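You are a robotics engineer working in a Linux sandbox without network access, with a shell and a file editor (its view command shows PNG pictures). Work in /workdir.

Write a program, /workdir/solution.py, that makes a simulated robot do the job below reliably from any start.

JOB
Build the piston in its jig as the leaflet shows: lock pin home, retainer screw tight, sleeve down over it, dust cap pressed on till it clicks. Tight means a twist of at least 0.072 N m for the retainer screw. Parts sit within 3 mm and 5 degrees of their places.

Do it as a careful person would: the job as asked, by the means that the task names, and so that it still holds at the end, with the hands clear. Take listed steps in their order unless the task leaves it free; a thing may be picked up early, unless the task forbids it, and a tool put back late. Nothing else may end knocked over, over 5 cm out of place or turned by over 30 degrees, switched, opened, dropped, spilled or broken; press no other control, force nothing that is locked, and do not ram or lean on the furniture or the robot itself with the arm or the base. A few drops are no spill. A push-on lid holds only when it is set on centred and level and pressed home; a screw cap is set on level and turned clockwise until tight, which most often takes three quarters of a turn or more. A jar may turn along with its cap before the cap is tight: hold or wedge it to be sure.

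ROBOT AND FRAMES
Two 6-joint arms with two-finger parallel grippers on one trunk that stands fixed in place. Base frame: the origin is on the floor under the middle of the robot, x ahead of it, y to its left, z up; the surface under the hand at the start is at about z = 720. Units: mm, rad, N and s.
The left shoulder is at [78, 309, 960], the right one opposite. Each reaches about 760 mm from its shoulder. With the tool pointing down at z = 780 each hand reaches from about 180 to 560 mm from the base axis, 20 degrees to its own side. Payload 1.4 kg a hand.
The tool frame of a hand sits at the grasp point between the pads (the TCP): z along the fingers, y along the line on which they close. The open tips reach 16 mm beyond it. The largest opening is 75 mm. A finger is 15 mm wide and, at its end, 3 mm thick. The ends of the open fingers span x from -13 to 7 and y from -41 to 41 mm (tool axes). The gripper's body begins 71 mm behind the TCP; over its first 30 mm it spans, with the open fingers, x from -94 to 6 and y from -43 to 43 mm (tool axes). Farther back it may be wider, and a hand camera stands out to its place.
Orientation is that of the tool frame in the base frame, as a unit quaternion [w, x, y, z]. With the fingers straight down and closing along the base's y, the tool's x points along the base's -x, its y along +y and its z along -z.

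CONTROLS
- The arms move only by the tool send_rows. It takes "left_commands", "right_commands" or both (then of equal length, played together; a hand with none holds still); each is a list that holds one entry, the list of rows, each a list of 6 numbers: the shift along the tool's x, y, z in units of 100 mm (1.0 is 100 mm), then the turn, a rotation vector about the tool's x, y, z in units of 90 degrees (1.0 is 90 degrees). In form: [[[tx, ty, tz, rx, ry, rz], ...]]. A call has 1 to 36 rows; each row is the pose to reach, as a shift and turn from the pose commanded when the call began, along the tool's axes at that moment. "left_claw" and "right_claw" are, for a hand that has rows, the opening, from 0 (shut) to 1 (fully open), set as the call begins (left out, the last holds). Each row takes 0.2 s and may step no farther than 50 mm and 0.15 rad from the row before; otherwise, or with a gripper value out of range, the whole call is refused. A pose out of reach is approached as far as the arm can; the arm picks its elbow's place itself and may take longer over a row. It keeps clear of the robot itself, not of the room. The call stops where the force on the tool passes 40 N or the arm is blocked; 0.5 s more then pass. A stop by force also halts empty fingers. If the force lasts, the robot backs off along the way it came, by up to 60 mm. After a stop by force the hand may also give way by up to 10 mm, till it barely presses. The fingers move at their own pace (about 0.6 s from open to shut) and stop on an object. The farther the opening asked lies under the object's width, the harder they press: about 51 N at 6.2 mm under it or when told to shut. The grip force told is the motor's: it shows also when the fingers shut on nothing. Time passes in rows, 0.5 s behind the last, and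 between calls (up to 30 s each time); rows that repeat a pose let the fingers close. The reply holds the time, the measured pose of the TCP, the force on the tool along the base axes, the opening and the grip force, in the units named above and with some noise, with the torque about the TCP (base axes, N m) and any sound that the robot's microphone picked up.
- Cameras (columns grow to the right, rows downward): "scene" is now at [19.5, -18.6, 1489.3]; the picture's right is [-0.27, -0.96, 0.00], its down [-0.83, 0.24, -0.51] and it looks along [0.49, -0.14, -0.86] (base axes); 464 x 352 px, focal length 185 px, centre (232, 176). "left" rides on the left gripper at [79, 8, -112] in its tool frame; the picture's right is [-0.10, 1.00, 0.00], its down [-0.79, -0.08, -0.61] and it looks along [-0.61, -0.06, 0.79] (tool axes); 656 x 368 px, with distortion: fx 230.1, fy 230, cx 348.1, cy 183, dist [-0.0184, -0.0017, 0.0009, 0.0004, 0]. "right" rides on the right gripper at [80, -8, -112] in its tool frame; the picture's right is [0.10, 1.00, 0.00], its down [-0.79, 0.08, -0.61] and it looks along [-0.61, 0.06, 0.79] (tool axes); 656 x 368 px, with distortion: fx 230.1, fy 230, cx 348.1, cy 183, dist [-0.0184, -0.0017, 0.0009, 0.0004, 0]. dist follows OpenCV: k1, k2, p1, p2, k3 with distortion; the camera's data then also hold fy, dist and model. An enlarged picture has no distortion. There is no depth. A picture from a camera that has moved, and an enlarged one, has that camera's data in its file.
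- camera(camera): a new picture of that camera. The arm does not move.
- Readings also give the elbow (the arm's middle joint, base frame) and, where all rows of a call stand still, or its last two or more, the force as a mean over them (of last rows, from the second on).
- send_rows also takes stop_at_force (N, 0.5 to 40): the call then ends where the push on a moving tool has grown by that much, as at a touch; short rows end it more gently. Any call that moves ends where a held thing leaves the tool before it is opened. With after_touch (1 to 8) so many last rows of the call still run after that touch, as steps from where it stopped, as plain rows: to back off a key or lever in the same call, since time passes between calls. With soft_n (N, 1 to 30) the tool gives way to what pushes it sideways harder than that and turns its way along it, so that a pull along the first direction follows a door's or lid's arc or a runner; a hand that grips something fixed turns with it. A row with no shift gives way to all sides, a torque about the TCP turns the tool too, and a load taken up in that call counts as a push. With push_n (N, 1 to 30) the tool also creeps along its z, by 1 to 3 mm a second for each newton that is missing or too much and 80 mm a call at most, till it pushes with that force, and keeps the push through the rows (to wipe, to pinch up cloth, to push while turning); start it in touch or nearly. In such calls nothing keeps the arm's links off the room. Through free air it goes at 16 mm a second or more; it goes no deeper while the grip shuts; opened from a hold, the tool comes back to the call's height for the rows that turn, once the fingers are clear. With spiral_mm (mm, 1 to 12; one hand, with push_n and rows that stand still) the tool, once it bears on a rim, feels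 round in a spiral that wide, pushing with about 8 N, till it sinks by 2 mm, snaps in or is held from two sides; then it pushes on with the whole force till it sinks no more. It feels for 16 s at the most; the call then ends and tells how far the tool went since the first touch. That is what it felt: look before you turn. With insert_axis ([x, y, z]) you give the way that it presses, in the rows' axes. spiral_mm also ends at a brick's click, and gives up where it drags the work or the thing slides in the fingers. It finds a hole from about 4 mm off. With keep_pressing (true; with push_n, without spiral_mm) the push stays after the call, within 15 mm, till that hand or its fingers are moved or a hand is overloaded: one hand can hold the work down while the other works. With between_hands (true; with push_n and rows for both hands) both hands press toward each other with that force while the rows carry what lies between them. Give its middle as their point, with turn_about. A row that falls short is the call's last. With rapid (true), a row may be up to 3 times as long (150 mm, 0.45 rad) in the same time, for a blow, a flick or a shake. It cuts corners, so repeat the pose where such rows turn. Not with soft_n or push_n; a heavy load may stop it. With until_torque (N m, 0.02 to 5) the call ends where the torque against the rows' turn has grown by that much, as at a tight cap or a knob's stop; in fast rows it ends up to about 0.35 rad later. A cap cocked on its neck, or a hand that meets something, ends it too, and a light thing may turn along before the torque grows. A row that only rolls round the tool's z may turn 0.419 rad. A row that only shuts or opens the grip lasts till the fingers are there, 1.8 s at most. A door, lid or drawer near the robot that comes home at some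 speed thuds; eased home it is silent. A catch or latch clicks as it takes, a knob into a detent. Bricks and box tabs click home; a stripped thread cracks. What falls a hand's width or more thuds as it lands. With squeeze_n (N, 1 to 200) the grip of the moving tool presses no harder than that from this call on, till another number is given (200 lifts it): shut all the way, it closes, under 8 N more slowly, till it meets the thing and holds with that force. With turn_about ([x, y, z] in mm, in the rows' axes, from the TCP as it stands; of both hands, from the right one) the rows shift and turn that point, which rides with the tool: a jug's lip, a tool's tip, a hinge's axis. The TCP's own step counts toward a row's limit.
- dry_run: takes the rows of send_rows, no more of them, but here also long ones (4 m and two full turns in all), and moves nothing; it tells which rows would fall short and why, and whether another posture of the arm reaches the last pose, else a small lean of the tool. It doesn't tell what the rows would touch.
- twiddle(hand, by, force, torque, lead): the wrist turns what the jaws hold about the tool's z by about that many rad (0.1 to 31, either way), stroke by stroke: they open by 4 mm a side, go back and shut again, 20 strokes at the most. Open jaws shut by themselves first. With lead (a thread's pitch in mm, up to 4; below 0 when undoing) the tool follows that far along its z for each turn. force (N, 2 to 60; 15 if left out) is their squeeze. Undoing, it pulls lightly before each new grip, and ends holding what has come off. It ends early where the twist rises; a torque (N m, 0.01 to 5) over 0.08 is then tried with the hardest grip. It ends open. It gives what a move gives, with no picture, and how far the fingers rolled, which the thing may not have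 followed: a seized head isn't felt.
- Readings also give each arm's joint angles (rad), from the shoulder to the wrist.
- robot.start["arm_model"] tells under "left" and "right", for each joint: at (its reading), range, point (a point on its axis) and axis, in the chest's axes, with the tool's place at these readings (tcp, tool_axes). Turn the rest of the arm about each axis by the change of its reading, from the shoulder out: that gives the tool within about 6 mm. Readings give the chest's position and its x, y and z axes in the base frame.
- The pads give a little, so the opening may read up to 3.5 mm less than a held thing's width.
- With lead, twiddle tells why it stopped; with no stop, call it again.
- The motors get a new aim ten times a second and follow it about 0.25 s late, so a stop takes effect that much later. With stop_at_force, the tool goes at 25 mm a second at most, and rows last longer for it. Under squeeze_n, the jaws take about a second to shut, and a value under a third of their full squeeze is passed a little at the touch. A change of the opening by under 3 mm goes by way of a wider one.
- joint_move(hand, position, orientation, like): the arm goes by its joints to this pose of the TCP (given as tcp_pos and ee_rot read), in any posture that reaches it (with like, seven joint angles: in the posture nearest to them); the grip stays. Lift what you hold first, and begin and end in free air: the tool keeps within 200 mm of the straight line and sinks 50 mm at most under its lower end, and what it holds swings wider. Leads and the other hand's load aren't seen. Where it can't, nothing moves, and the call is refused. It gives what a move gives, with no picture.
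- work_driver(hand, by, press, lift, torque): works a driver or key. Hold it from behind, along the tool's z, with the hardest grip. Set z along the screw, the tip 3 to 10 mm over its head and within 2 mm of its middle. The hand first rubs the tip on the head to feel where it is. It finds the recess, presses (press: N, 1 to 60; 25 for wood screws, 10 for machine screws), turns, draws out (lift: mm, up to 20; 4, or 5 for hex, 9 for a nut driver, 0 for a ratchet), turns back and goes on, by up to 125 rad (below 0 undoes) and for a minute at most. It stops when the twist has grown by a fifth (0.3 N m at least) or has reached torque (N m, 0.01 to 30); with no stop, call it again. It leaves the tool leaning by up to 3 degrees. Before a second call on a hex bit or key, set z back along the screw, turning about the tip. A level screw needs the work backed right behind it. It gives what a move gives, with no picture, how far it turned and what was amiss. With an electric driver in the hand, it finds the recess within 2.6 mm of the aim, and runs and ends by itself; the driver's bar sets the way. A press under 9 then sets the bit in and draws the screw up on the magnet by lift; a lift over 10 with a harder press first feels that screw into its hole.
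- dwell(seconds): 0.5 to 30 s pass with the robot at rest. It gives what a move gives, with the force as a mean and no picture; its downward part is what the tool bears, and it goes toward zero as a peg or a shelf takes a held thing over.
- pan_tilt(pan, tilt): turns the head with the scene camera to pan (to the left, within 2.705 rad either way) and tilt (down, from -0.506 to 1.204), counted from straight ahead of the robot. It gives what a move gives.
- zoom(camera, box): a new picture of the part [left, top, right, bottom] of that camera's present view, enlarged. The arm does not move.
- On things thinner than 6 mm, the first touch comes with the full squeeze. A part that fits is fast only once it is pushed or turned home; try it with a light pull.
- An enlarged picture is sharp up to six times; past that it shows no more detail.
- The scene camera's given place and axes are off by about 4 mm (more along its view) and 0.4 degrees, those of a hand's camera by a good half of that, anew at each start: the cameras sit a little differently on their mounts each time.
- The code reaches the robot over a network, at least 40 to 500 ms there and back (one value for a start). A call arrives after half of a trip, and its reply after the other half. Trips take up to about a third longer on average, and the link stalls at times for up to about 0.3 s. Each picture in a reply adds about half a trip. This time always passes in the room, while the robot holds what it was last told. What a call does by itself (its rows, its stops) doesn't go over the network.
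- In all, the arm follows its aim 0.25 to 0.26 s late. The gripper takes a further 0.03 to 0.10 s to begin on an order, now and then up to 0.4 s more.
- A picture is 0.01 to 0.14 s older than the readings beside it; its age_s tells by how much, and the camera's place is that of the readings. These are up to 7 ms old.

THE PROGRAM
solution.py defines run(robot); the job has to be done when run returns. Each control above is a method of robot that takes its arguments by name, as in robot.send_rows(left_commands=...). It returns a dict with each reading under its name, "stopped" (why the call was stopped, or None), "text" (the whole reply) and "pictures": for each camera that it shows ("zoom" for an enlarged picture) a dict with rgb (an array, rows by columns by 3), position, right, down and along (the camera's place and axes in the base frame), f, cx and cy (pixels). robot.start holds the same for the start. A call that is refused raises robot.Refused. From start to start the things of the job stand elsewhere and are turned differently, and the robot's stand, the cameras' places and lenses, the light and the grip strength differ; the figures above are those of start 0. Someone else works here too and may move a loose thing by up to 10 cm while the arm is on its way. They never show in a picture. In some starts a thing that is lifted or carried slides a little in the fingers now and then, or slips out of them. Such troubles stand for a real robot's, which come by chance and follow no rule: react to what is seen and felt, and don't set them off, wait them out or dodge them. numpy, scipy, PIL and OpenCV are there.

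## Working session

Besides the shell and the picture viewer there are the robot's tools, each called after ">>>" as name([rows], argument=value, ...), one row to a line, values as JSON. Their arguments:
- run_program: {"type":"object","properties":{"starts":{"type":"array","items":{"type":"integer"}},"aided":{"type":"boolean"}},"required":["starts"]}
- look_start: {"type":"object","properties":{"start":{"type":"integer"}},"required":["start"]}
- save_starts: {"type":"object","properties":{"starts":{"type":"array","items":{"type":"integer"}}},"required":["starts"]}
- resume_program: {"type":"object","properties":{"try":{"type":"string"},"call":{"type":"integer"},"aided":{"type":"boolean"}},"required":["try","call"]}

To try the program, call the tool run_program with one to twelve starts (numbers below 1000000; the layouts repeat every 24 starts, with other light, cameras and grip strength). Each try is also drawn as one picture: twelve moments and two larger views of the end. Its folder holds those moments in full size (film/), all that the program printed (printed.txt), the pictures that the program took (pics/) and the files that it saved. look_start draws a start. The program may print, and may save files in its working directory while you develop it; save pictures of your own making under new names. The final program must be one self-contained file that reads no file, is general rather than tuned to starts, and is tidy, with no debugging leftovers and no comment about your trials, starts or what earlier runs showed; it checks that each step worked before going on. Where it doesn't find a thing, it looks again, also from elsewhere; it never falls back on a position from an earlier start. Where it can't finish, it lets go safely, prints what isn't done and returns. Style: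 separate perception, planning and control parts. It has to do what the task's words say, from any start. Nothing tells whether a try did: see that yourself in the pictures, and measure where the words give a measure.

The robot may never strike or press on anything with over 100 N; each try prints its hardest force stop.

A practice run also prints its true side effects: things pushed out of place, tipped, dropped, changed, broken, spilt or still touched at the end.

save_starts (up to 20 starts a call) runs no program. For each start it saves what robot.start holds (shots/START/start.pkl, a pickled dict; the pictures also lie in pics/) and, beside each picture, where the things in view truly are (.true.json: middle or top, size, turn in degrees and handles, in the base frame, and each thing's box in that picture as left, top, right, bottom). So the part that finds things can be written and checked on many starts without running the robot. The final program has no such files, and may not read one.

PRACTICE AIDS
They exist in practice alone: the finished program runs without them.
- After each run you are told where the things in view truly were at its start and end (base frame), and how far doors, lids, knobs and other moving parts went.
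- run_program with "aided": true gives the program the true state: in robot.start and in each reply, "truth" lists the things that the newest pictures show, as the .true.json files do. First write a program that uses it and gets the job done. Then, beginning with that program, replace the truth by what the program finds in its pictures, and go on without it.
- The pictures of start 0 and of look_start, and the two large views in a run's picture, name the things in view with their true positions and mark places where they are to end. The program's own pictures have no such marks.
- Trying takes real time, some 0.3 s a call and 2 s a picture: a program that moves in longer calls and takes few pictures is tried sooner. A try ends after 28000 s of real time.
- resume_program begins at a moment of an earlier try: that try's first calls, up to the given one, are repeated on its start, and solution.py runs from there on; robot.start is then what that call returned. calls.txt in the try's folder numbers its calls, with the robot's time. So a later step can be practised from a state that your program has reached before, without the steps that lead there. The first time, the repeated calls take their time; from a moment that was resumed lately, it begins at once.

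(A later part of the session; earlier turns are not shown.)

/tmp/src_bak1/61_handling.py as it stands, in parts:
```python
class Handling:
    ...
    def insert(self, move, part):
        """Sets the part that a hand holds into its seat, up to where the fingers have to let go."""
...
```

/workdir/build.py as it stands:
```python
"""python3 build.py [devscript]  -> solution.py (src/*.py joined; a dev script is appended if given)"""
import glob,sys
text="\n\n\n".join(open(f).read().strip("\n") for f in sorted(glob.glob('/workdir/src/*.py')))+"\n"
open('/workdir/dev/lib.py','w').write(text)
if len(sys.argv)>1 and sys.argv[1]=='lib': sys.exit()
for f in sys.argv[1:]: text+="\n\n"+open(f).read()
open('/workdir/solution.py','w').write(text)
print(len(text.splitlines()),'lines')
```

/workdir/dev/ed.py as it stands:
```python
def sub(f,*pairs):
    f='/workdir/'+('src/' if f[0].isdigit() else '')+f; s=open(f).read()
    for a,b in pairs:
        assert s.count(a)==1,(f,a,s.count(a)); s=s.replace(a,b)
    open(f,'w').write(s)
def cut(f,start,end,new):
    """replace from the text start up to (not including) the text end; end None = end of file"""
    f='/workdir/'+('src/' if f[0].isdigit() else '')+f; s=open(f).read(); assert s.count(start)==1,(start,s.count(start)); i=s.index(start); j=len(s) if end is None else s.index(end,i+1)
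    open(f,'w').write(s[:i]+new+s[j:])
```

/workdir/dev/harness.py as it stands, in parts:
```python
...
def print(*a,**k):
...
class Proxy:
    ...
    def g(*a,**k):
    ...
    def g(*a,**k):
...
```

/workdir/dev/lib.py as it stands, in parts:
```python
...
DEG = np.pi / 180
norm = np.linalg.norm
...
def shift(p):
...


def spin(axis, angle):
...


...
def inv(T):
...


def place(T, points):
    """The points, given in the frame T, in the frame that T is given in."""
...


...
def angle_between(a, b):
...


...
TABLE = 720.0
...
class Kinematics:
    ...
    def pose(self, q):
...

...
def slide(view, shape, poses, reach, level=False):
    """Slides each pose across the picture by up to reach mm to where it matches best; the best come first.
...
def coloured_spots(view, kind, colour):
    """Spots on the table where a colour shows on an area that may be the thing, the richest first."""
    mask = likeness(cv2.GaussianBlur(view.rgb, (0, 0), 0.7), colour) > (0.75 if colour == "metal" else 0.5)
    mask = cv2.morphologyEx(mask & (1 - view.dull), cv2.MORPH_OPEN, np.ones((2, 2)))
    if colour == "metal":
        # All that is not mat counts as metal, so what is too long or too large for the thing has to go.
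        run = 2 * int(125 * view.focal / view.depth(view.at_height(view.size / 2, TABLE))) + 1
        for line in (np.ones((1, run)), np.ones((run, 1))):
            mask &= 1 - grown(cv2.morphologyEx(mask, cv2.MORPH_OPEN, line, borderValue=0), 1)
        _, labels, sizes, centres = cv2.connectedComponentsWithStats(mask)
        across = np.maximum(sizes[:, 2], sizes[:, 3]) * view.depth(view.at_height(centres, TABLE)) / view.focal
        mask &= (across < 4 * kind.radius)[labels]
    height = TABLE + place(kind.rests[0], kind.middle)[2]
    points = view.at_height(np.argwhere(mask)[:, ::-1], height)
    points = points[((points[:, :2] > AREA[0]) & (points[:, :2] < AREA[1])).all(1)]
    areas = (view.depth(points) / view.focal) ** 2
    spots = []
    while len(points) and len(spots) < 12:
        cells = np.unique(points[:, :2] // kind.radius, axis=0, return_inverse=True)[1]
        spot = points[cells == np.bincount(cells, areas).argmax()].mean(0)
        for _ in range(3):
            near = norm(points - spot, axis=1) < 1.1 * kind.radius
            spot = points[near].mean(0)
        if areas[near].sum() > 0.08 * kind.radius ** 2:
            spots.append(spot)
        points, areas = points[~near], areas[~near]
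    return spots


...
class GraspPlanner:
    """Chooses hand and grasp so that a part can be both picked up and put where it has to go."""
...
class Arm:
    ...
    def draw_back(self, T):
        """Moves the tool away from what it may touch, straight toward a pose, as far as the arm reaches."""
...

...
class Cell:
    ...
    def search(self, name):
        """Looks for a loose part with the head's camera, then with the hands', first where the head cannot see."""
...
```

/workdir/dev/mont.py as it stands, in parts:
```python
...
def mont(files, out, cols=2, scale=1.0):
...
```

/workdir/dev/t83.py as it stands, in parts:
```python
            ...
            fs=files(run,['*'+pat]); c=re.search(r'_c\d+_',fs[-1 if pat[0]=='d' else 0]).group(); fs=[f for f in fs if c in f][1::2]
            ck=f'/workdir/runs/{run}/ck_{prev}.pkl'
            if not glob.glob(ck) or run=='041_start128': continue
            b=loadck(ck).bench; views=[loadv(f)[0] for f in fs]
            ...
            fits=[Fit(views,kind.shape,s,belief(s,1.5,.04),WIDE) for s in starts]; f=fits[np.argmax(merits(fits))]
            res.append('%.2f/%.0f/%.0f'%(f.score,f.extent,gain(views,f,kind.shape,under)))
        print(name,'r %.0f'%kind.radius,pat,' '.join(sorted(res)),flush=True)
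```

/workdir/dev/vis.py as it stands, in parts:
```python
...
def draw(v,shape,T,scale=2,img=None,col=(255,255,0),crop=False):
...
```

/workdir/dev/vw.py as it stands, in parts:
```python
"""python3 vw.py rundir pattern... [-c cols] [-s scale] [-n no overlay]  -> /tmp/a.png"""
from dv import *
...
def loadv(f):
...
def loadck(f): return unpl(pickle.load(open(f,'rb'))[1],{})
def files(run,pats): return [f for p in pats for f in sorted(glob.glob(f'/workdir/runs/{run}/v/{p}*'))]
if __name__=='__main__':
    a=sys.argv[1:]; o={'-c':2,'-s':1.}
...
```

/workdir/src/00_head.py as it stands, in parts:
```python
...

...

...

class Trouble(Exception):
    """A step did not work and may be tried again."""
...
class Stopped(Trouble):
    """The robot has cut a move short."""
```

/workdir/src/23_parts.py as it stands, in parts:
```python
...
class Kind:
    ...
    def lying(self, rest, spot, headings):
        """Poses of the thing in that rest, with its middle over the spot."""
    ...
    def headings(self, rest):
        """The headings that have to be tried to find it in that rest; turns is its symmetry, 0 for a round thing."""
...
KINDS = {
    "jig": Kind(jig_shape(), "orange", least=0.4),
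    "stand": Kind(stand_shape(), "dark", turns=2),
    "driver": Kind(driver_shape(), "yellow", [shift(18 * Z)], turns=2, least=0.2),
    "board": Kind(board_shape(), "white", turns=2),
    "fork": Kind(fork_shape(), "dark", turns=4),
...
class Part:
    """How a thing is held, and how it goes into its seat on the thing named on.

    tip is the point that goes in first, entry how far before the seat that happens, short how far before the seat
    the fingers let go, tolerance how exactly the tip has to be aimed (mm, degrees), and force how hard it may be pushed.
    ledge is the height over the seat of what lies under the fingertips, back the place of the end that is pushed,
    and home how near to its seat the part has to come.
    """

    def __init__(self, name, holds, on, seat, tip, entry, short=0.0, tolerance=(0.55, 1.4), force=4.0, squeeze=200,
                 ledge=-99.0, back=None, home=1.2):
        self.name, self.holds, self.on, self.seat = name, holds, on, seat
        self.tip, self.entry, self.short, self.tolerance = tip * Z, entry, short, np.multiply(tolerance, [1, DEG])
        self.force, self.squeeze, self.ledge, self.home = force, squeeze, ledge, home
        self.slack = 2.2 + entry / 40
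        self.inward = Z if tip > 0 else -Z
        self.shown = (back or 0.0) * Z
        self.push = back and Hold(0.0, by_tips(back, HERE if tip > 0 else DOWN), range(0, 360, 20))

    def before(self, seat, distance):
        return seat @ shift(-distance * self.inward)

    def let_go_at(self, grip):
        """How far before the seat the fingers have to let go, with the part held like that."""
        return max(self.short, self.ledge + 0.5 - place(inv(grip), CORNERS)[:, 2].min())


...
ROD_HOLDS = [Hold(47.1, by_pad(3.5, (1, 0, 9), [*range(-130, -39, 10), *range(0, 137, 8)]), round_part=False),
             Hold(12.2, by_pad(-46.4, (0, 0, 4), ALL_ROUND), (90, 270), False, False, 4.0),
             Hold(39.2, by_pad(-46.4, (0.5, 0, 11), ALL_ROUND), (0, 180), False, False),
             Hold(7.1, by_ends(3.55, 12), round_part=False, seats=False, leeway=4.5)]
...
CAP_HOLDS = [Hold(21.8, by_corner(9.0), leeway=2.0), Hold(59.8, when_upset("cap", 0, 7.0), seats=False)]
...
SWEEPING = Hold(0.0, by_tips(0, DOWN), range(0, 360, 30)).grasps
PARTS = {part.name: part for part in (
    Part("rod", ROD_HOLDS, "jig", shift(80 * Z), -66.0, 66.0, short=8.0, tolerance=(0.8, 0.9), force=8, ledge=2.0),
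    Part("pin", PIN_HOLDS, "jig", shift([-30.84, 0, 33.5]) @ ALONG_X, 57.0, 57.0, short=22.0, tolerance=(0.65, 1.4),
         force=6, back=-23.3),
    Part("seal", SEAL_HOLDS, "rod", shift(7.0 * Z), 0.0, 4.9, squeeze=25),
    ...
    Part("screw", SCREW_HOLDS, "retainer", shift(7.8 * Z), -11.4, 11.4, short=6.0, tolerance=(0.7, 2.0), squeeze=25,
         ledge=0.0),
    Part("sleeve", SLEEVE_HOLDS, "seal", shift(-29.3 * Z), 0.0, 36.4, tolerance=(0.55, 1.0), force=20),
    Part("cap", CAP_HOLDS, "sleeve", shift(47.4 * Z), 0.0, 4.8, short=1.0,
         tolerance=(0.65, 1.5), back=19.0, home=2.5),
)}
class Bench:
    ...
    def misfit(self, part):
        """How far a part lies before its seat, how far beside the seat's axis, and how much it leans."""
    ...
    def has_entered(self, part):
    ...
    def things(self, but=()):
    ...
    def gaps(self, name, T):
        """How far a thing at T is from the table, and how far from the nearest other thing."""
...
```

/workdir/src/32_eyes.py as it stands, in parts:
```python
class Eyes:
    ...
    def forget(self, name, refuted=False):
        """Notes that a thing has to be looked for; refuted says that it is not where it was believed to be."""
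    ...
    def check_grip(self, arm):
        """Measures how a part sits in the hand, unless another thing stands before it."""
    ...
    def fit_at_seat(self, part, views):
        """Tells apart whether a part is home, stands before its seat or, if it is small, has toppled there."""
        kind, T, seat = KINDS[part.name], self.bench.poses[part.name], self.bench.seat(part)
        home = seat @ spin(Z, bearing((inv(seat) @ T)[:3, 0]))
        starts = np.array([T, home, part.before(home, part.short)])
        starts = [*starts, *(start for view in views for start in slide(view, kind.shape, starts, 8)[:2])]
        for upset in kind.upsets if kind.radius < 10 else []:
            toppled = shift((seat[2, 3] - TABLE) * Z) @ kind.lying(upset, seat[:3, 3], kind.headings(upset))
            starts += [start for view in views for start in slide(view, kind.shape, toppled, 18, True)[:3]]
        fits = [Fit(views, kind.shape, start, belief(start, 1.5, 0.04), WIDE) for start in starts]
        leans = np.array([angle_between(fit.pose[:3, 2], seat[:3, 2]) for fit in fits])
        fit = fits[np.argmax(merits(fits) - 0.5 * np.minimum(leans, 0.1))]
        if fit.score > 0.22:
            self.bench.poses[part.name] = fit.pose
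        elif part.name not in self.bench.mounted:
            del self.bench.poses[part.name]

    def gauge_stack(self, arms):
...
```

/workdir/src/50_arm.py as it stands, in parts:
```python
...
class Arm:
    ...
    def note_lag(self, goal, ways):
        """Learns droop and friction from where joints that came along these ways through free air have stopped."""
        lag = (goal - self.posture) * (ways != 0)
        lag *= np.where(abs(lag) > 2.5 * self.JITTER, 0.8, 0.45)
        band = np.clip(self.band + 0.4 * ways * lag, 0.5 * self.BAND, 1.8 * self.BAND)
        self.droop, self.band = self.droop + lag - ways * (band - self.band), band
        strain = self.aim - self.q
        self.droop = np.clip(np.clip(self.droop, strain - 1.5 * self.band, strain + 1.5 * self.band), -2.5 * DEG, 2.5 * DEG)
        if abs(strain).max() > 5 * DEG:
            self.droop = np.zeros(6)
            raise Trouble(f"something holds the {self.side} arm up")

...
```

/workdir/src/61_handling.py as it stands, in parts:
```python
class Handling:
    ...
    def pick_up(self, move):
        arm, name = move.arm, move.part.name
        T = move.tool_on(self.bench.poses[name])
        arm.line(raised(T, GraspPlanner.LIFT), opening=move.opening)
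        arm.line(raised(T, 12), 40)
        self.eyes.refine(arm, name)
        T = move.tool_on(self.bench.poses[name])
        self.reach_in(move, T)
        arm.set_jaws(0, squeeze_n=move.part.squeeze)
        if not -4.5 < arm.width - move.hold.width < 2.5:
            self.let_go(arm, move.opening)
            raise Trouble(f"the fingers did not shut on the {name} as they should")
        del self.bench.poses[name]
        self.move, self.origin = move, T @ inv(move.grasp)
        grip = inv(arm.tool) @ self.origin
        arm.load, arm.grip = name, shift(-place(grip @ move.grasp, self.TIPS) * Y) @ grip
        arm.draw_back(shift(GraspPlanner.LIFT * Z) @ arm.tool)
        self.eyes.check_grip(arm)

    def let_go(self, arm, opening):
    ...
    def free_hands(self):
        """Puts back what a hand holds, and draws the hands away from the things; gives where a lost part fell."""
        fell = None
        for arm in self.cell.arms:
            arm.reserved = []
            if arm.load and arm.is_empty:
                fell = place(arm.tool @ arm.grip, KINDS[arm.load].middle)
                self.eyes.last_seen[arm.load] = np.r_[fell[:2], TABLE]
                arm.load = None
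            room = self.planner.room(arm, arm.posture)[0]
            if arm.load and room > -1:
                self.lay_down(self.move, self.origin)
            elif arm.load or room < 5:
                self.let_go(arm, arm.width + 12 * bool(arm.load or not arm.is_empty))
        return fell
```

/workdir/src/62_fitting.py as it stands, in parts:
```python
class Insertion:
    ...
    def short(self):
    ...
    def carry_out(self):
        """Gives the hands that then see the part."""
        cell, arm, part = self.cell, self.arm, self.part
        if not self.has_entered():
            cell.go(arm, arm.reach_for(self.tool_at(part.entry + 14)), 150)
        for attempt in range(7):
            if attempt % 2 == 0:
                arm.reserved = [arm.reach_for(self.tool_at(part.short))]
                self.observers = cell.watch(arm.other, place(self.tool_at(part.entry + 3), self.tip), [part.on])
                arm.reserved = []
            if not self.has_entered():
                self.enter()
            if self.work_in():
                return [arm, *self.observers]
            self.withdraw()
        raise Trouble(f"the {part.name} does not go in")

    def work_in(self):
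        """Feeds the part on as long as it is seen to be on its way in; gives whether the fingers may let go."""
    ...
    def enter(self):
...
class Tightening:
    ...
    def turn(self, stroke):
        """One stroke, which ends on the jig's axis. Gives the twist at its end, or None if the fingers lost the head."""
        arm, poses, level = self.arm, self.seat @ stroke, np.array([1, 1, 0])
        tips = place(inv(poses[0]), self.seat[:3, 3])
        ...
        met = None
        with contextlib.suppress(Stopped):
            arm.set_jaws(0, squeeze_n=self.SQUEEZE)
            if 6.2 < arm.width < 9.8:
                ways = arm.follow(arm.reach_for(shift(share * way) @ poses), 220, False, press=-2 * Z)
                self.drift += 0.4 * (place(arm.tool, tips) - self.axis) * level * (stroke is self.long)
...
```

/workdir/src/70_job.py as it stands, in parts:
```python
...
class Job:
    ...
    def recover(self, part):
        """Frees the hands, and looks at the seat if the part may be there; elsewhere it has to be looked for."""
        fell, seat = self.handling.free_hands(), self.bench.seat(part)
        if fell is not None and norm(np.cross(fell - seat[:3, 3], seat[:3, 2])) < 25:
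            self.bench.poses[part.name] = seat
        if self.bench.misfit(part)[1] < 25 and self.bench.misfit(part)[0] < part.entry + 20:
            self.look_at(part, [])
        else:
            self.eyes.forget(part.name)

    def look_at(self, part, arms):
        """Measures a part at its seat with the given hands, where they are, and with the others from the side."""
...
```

```bash
cd /workdir; python3 - <<'E'
import sys; sys.path.insert(0,'dev')
from ed import *
sub('00_head.py',('''"""The robot has cut a move short."""''','''"""A move was cut short or held up."""'''))
sub('50_arm.py',('raise Trouble(f"something holds','raise Stopped(f"something holds'))
sub('62_fitting.py',('''            if not self.has_entered():
                self.enter()
            if self.work_in():''','''            with contextlib.suppress(Stopped):
                if not self.has_entered():
                    self.enter()
            if self.work_in():'''))
sub('23_parts.py',
('''    ledge is the height over the seat of what lies under the fingertips, back the place of the end that is pushed,
    and home how near to its seat the part has to come.
    """

    def __init__(self, name, holds, on, seat, tip, entry, short=0.0, tolerance=(0.55, 1.4), force=4.0, squeeze=200,
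                 ledge=-99.0, back=None, home=1.2):
        self.name, self.holds, self.on, self.seat = name, holds, on, seat
''','''    ledge is the height over the seat of what lies under the fingertips, back the place of the end that is pushed,
    and home how near to its seat the part has to come. It counts as seen there if edges mm of its outline are found,
    which the empty seat does not give; awry are the poses in which it can be left there after a slip.
    """

    def __init__(self, name, holds, on, seat, tip, entry, short=0.0, tolerance=(0.55, 1.4), force=4.0, squeeze=200,
                 ledge=-99.0, back=None, home=1.2, edges=55.0, awry=()):
        self.name, self.holds, self.on, self.seat, self.edges, self.awry = name, holds, on, seat, edges, awry
'''),
('''PARTS = {part.name: part for part in (
    Part("rod", ROD_HOLDS, "jig", shift(80 * Z), -66.0, 66.0, short=8.0, tolerance=(0.8, 0.9), force=8, ledge=2.0),
''','''LEANING_ROD = np.array([shift((rise - 46.4) * Z) @ spin(X, side * angle * DEG) @ shift(46.4 * Z) for side in (-1, 1)
                        for angle in range(20, 91, 7) for rise in (20, 35)])
TOPPLED_SCREW = shift(-3.7 * Z) @ spin(Z, np.arange(48) * np.pi / 24) @ shift(3.6 * X) @ KINDS["screw"].upsets[0]
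PARTS = {part.name: part for part in (
    Part("rod", ROD_HOLDS, "jig", shift(80 * Z), -66.0, 66.0, short=8.0, tolerance=(0.8, 0.9), force=8, ledge=2.0,
         edges=32, awry=LEANING_ROD),
'''.replace('shift(-3.7 * Z) @ ','')),
('force=6, back=-23.3),','force=6, back=-23.3, edges=15),'),
('''         ledge=0.0),''','''         ledge=0.0, edges=13, awry=TOPPLED_SCREW),'''),
('''    Part("cap", CAP_HOLDS, "sleeve", shift(47.4 * Z), 0.0, 4.8, short=1.0,
         tolerance=(0.65, 1.5), back=19.0, home=2.5),''','''    Part("cap", CAP_HOLDS, "sleeve", shift(47.4 * Z), 0.0, 4.8, short=1.0, tolerance=(0.65, 1.5), back=19.0, home=2.5,
         edges=45),'''))
sub('32_eyes.py',
('''or, if it is small, has toppled there."""''','''or lies awry there."""'''),
('''        for upset in kind.upsets if kind.radius < 10 else []:
            toppled = shift((seat[2, 3] - TABLE) * Z) @ kind.lying(upset, seat[:3, 3], kind.headings(upset))
            starts += [start for view in views for start in slide(view, kind.shape, toppled, 18, True)[:3]]
''','''        if len(part.awry):
            starts += [start for view in views for start in slide(view, kind.shape, seat @ part.awry, 18, True)[:3]]
'''),
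('''        if fit.score > 0.22:
            self.bench.poses[part.name] = fit.pose
        elif part.name not in self.bench.mounted:
            del self.bench.poses[part.name]
''','''        if fit.score > 0.22 and fit.extent > part.edges:
            self.bench.poses[part.name] = fit.pose
        elif part.name not in self.bench.mounted:
            self.forget(part.name)
'''))
E
python3 build.py lib; cd dev; cat > t84.py <<'E'
from vw import *
import re
k=KINDS['screw']; print(abs(shift(-720*Z)@k.lying(k.upsets[0],[0,0],k.headings(k.upsets[0]))-TOPPLED_SCREW).max())
order=list(PARTS)
def replay(run,name,c):
    part=PARTS[name]; prev=order[order.index(name)-1] if name!='rod' else 'woken'
    fs=files(run,[f'*{c}done_{name}'])[1::2]; ck=f'/workdir/runs/{run}/ck_{prev}.pkl'
    if not glob.glob(ck): return
    cell=loadck(ck); b=cell.bench; vs=[loadv(f) for f in fs]; views=[v for v,_ in vs]
    for s,T in views[0].screens:
        for n,kk in KINDS.items():
            if s is kk.shape: b.poses[n]=T
    got=[]; F=lib.merits
    def m(fits): r=F(fits); got[:]=[fits,r]; return r
    lib.merits=m; cell.eyes.last_seen={}; cell.eyes.fit_at_seat(part,views); lib.merits=F
    fits,r=got; seat=b.seat(part); leans=np.array([angle_between(f.pose[:3,2],seat[:3,2]) for f in fits]); f=fits[np.argmax(r-.5*np.minimum(leans,.1))]
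    return f,b.misfit(part)*[1,1,1/DEG],views,seat,fits
if __name__=='__main__':
    ims=[]
    for c in ('_c84_','_c98_'):
        f,mis,views,seat,fits=replay('041_start128','rod',c); print(c,'%.2f %.0f'%(f.score,f.extent),mis,'eye',place(inv(seat)@f.pose,-46.4*Z),[(round(g.score,2),round(g.extent)) for g in fits])
        ims+=[draw(v,[(KINDS['rod'].shape,f.pose)],.95,False) for v in views]
    mont(ims,'/tmp/a.png',2)
E
python3 t84.py
```

```text
0.5361925626512734
_c84_ 0.43 61 [-1.68 38.06 58.11] eye [  0.03   1.34 -26.19] [(np.float64(0.19), -35), (np.float64(0.16), -10), (np.float64(0.14), -22), (np.float64(0.18), -37), (np.float64(0.19), -5), (np.float64(0.23), 12), (np.float64(0.2), 2), (np.float64(0.28), 14), (np.float64(0.16), -22), (np.float64(0.3), 17), (np.float64(0.19), -21), (np.float64(0.18), -26), (np.float64(0.43), 61)]
_c98_ 0.23 16 [inf inf inf] eye [ -0.86   0.9  -46.9 ] [(np.float64(0.14), -23), (np.float64(0.23), 16), (np.float64(0.15), -18), (np.float64(0.23), 7), (np.float64(0.17), -11), (np.float64(0.18), -8), (np.float64(0.21), 10), (np.float64(0.18), -39), (np.float64(0.15), -47), (np.float64(0.2), -20), (np.float64(0.18), -30), (np.float64(0.19), -34), (np.float64(0.2), 10)]
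```

View /tmp/a.png

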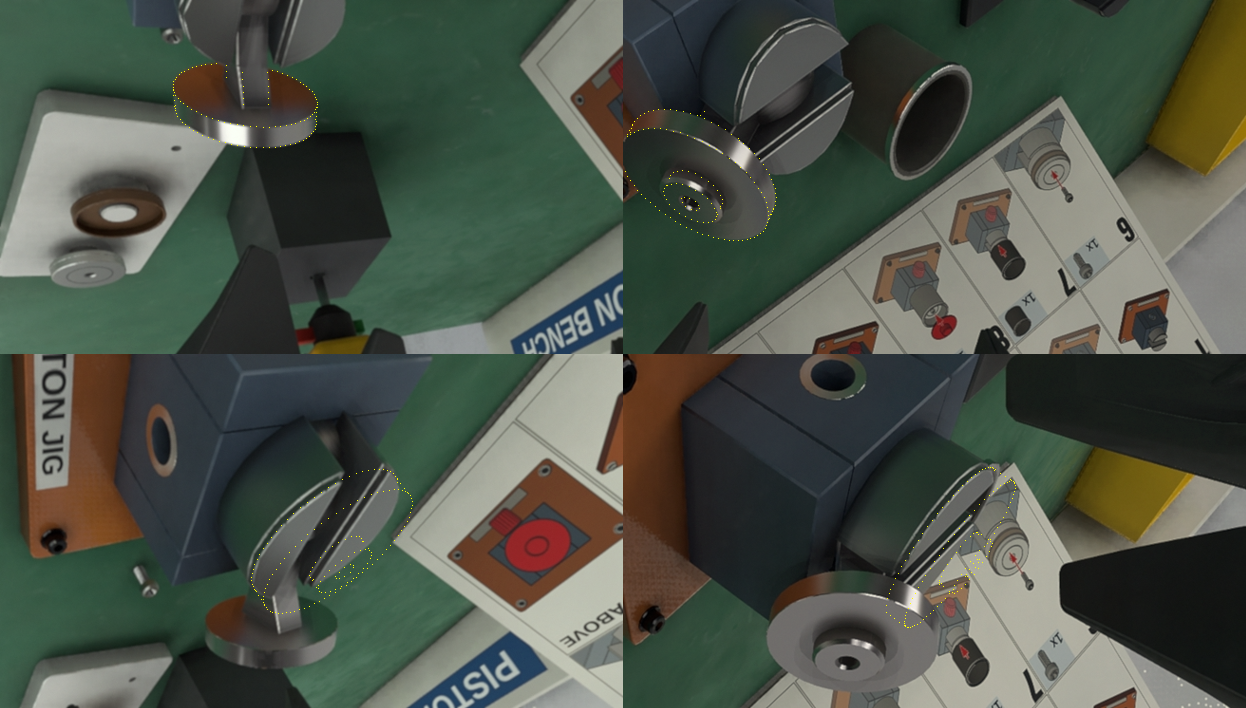

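```bash
cd /workdir; python3 - <<'E'
import sys; sys.path.insert(0,'dev')
from ed import *
sub('23_parts.py',('for angle in range(20, 91, 7) for rise in (20, 35)])','for angle in range(23, 91, 5) for rise in range(10, 36, 5)])'))
sub('32_eyes.py',
('''        if len(part.awry):
            starts += [start for view in views for start in slide(view, kind.shape, seat @ part.awry, 18, True)[:3]]
''','''        for reach, level in ((18, True), (3, False)) if len(part.awry) else ():
            starts += [start for view in views for start in slide(view, kind.shape, seat @ part.awry, reach, level)[:3]]
'''))
sub('70_job.py',
('''        fell, seat = self.handling.free_hands(), self.bench.seat(part)
        if fell is not None and norm(np.cross(fell - seat[:3, 3], seat[:3, 2])) < 25:
            self.bench.poses[part.name] = seat
        if self.bench.misfit(part)[1] < 25 and self.bench.misfit(part)[0] < part.entry + 20:
            self.look_at(part, [])
        else:
            self.eyes.forget(part.name)
''','''        self.handling.free_hands()
        kind, seat = KINDS[part.name], self.bench.seat(part)
        believed = self.bench.poses.get(part.name, seat)
        self.eyes.forget(part.name)
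        away = self.eyes.last_seen.get(part.name, 0) - place(part.before(seat, part.entry / 2), kind.middle)
        if norm(away[:2]) < kind.radius + 15:
            self.bench.poses[part.name] = believed
            self.look_at(part, [])
'''))
sub('61_handling.py',
('''and draws the hands away from the things; gives where a lost part fell."""
        fell = None
''','''notes where a lost part fell, and draws the hands away from the things."""
'''),
('''                fell = place(arm.tool @ arm.grip, KINDS[arm.load].middle)
                self.eyes.last_seen[arm.load] = np.r_[fell[:2], TABLE]
''','''                self.eyes.last_seen[arm.load] = np.r_[place(arm.tool @ arm.grip, KINDS[arm.load].middle)[:2], TABLE]
'''),
('''bool(arm.load or not arm.is_empty))
        return fell''','''bool(arm.load or not arm.is_empty))'''),
('''        arm.draw_back(shift(GraspPlanner.LIFT * Z) @ arm.tool)
        self.eyes.check_grip(arm)
''','''        for _ in range(3):
            arm.draw_back(shift(GraspPlanner.LIFT * Z) @ arm.tool)
            if self.bench.gaps(name, arm.tool @ arm.grip)[1] > 0:
                break
        self.eyes.check_grip(arm)
'''))
E
python3 build.py lib; grep -n "Puts back" src/61_handling.py; cd dev; python3 t84.py | cut -c1-100; cat > t85.py <<'E'
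from t84 import *
for name in sys.argv[1:]:
    res=[]
    for run,c in sorted({(f.split('/')[3],re.search(r'_c\d+_',f).group()) for f in glob.glob(f'/workdir/runs/0[234]*/v/*done_{name}*') if f.split('/')[3]>'026'}):
        try: r=replay(run,name,c)
        except Exception as e: res.append(type(e).__name__); continue
        if r:
            f,mis=r[:2]; res.append('%.2f/%.0f/%.0f'%(f.score,f.extent,mis[0])+(' <%s%s lean %.0f>'%(run,c,mis[2]) if not mis[2]<8 else ''))
    print(name,' '.join(res),flush=True)
E
(python3 t85.py screw cap > /tmp/o1.txt 2>&1 &) ; python3 t85.py rod pin seal retainer sleeve; sleep 10; cat /tmp/o1.txt
```

```text
142:        """Puts back what a hand holds, notes where a lost part fell, and draws the hands away from the things."""
0.5361925626512734
_c84_ 0.43 63 [-1.73 38.05 58.22] eye [  0.09   1.39 -26.16] [(np.float64(0.19), -35), (np.float64(0
_c98_ 0.41 61 [-1.71 38.58 58.08] eye [ -0.33   0.8  -26.24] [(np.float64(0.14), -23), (np.float64(0
0.5361925626512734
rod 0.44/58/0 0.46/53/0 0.39/60/0 0.41/56/0 0.43/69/0 0.34/37/0 0.37/58/0 0.35/47/-0 0.42/70/0 0.40/57/0 0.32/48/-0 0.37/62/0 0.43/72/0 0.45/74/0 0.55/69/-0 0.44/61/0 0.39/56/0 0.42/61/0 0.40/61/0 0.44/73/0 0.43/63/-2 <041_start128_c84_ lean 58> 0.41/61/-2 <041_start128_c98_ lean 58> 0.39/66/0
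pin 0.39/34/23 0.43/39/0 0.41/38/27 0.38/40/1 0.35/32/-0 0.34/28/0 0.37/36/1 0.38/31/0 0.39/45/21 0.42/46/0 0.38/42/22 0.42/44/-0 0.15/2/inf <027_start10_c216_ lean inf> 0.39/46/23 0.41/42/1 0.41/38/22 0.41/39/-0 0.36/34/21 0.40/37/-0 0.36/39/23 0.41/36/0 0.39/31/21 0.39/32/0 0.38/33/23 0.41/40/0 0.39/30/17 0.44/41/-0 0.36/38/20 0.39/36/0 0.34/25/21 0.44/51/-0 0.39/33/21 0.35/31/0 0.40/49/22 0.43/48/0 0.38/32/21 0.40/33/0 0.37/42/22 0.38/32/2 0.27/21/0 0.35/35/25 0.35/30/0 0.41/38/22 0.46/43/-0 0.37/31/31 0.36/29/30 0.37/33/30 0.37/27/30 0.38/30/0 0.36/27/23 0.44/40/0 0.38/38/0 0.37/32/0
seal 0.61/132/-0 0.53/110/0 0.56/119/-0 0.62/128/-0 0.55/104/-0 0.63/149/-0 0.53/112/-0 0.65/142/-0 0.56/110/0 0.65/140/-0 0.55/115/-0 0.65/146/-0 0.60/143/-0 0.54/101/-0 0.55/112/-0 0.54/98/-0 0.59/122/-0 0.50/96/-0 0.58/123/-0 0.43/84/-6 0.39/56/-6 0.16/26/inf <041_start128_c522_ lean inf> 0.35/52/inf <041_start128_c662_ lean inf> 0.33/34/inf <041_start128_c724_ lean inf> 0.53/104/-7 0.50/83/-7 0.50/81/-7 0.59/131/0
retainer 0.64/127/-1 0.67/133/0 0.70/144/0 0.62/116/0 0.64/121/0 0.56/106/0 0.62/122/0 0.68/126/0 0.60/118/0 0.60/110/0 0.65/118/0 0.60/122/0 0.63/120/0 0.58/107/0 0.55/77/0 0.64/130/0 0.58/106/0 0.58/93/0 0.67/139/1
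sleeve 0.45/135/-0 0.50/139/0 0.50/131/0 0.49/125/0 0.49/131/0 0.53/149/1
0.5361925626512734
screw 0.56/25/-0 0.58/26/-1 0.50/20/-1 0.56/25/-1 0.64/34/5 0.50/21/1 0.45/17/-0 0.47/17/-0 0.54/22/-0 0.60/32/5 0.55/23/-0 0.56/23/-0 0.59/27/-0 0.58/27/-0 0.50/22/-1 0.60/33/5 0.54/22/-0 0.58/30/4 0.53/26/-1 0.59/33/5 0.60/31/-0 0.55/23/-0 0.58/23/-1 0.49/20/1 0.59/28/5 0.51/22/0 0.60/29/5 0.46/21/-0 0.57/25/4 0.49/19/-0 0.59/28/5 0.55/31/-0 0.53/25/5 0.57/28/-1 0.58/29/4 0.67/31/4 <030_start31_c633_ lean 80> 0.87/39/3 <030_start31_c675_ lean 80> 0.62/13/inf <030_start31_c764_ lean inf> 0.66/23/4 <030_start31_c837_ lean 79> 0.73/31/5 <030_start31_c883_ lean 80> 0.55/26/4 0.55/26/-0 0.64/32/5 0.64/33/-0
cap 0.39/78/1 0.37/70/0 0.39/67/0 0.43/89/0 0.40/89/0 0.38/79/1 0.43/77/1 0.39/81/2 0.38/66/2 0.38/68/1 0.39/71/2 0.43/87/1 0.38/81/1 0.38/83/0 0.47/95/1 0.43/101/0 0.42/98/1 0.34/76/0 0.41/70/1 0.40/104/1
```

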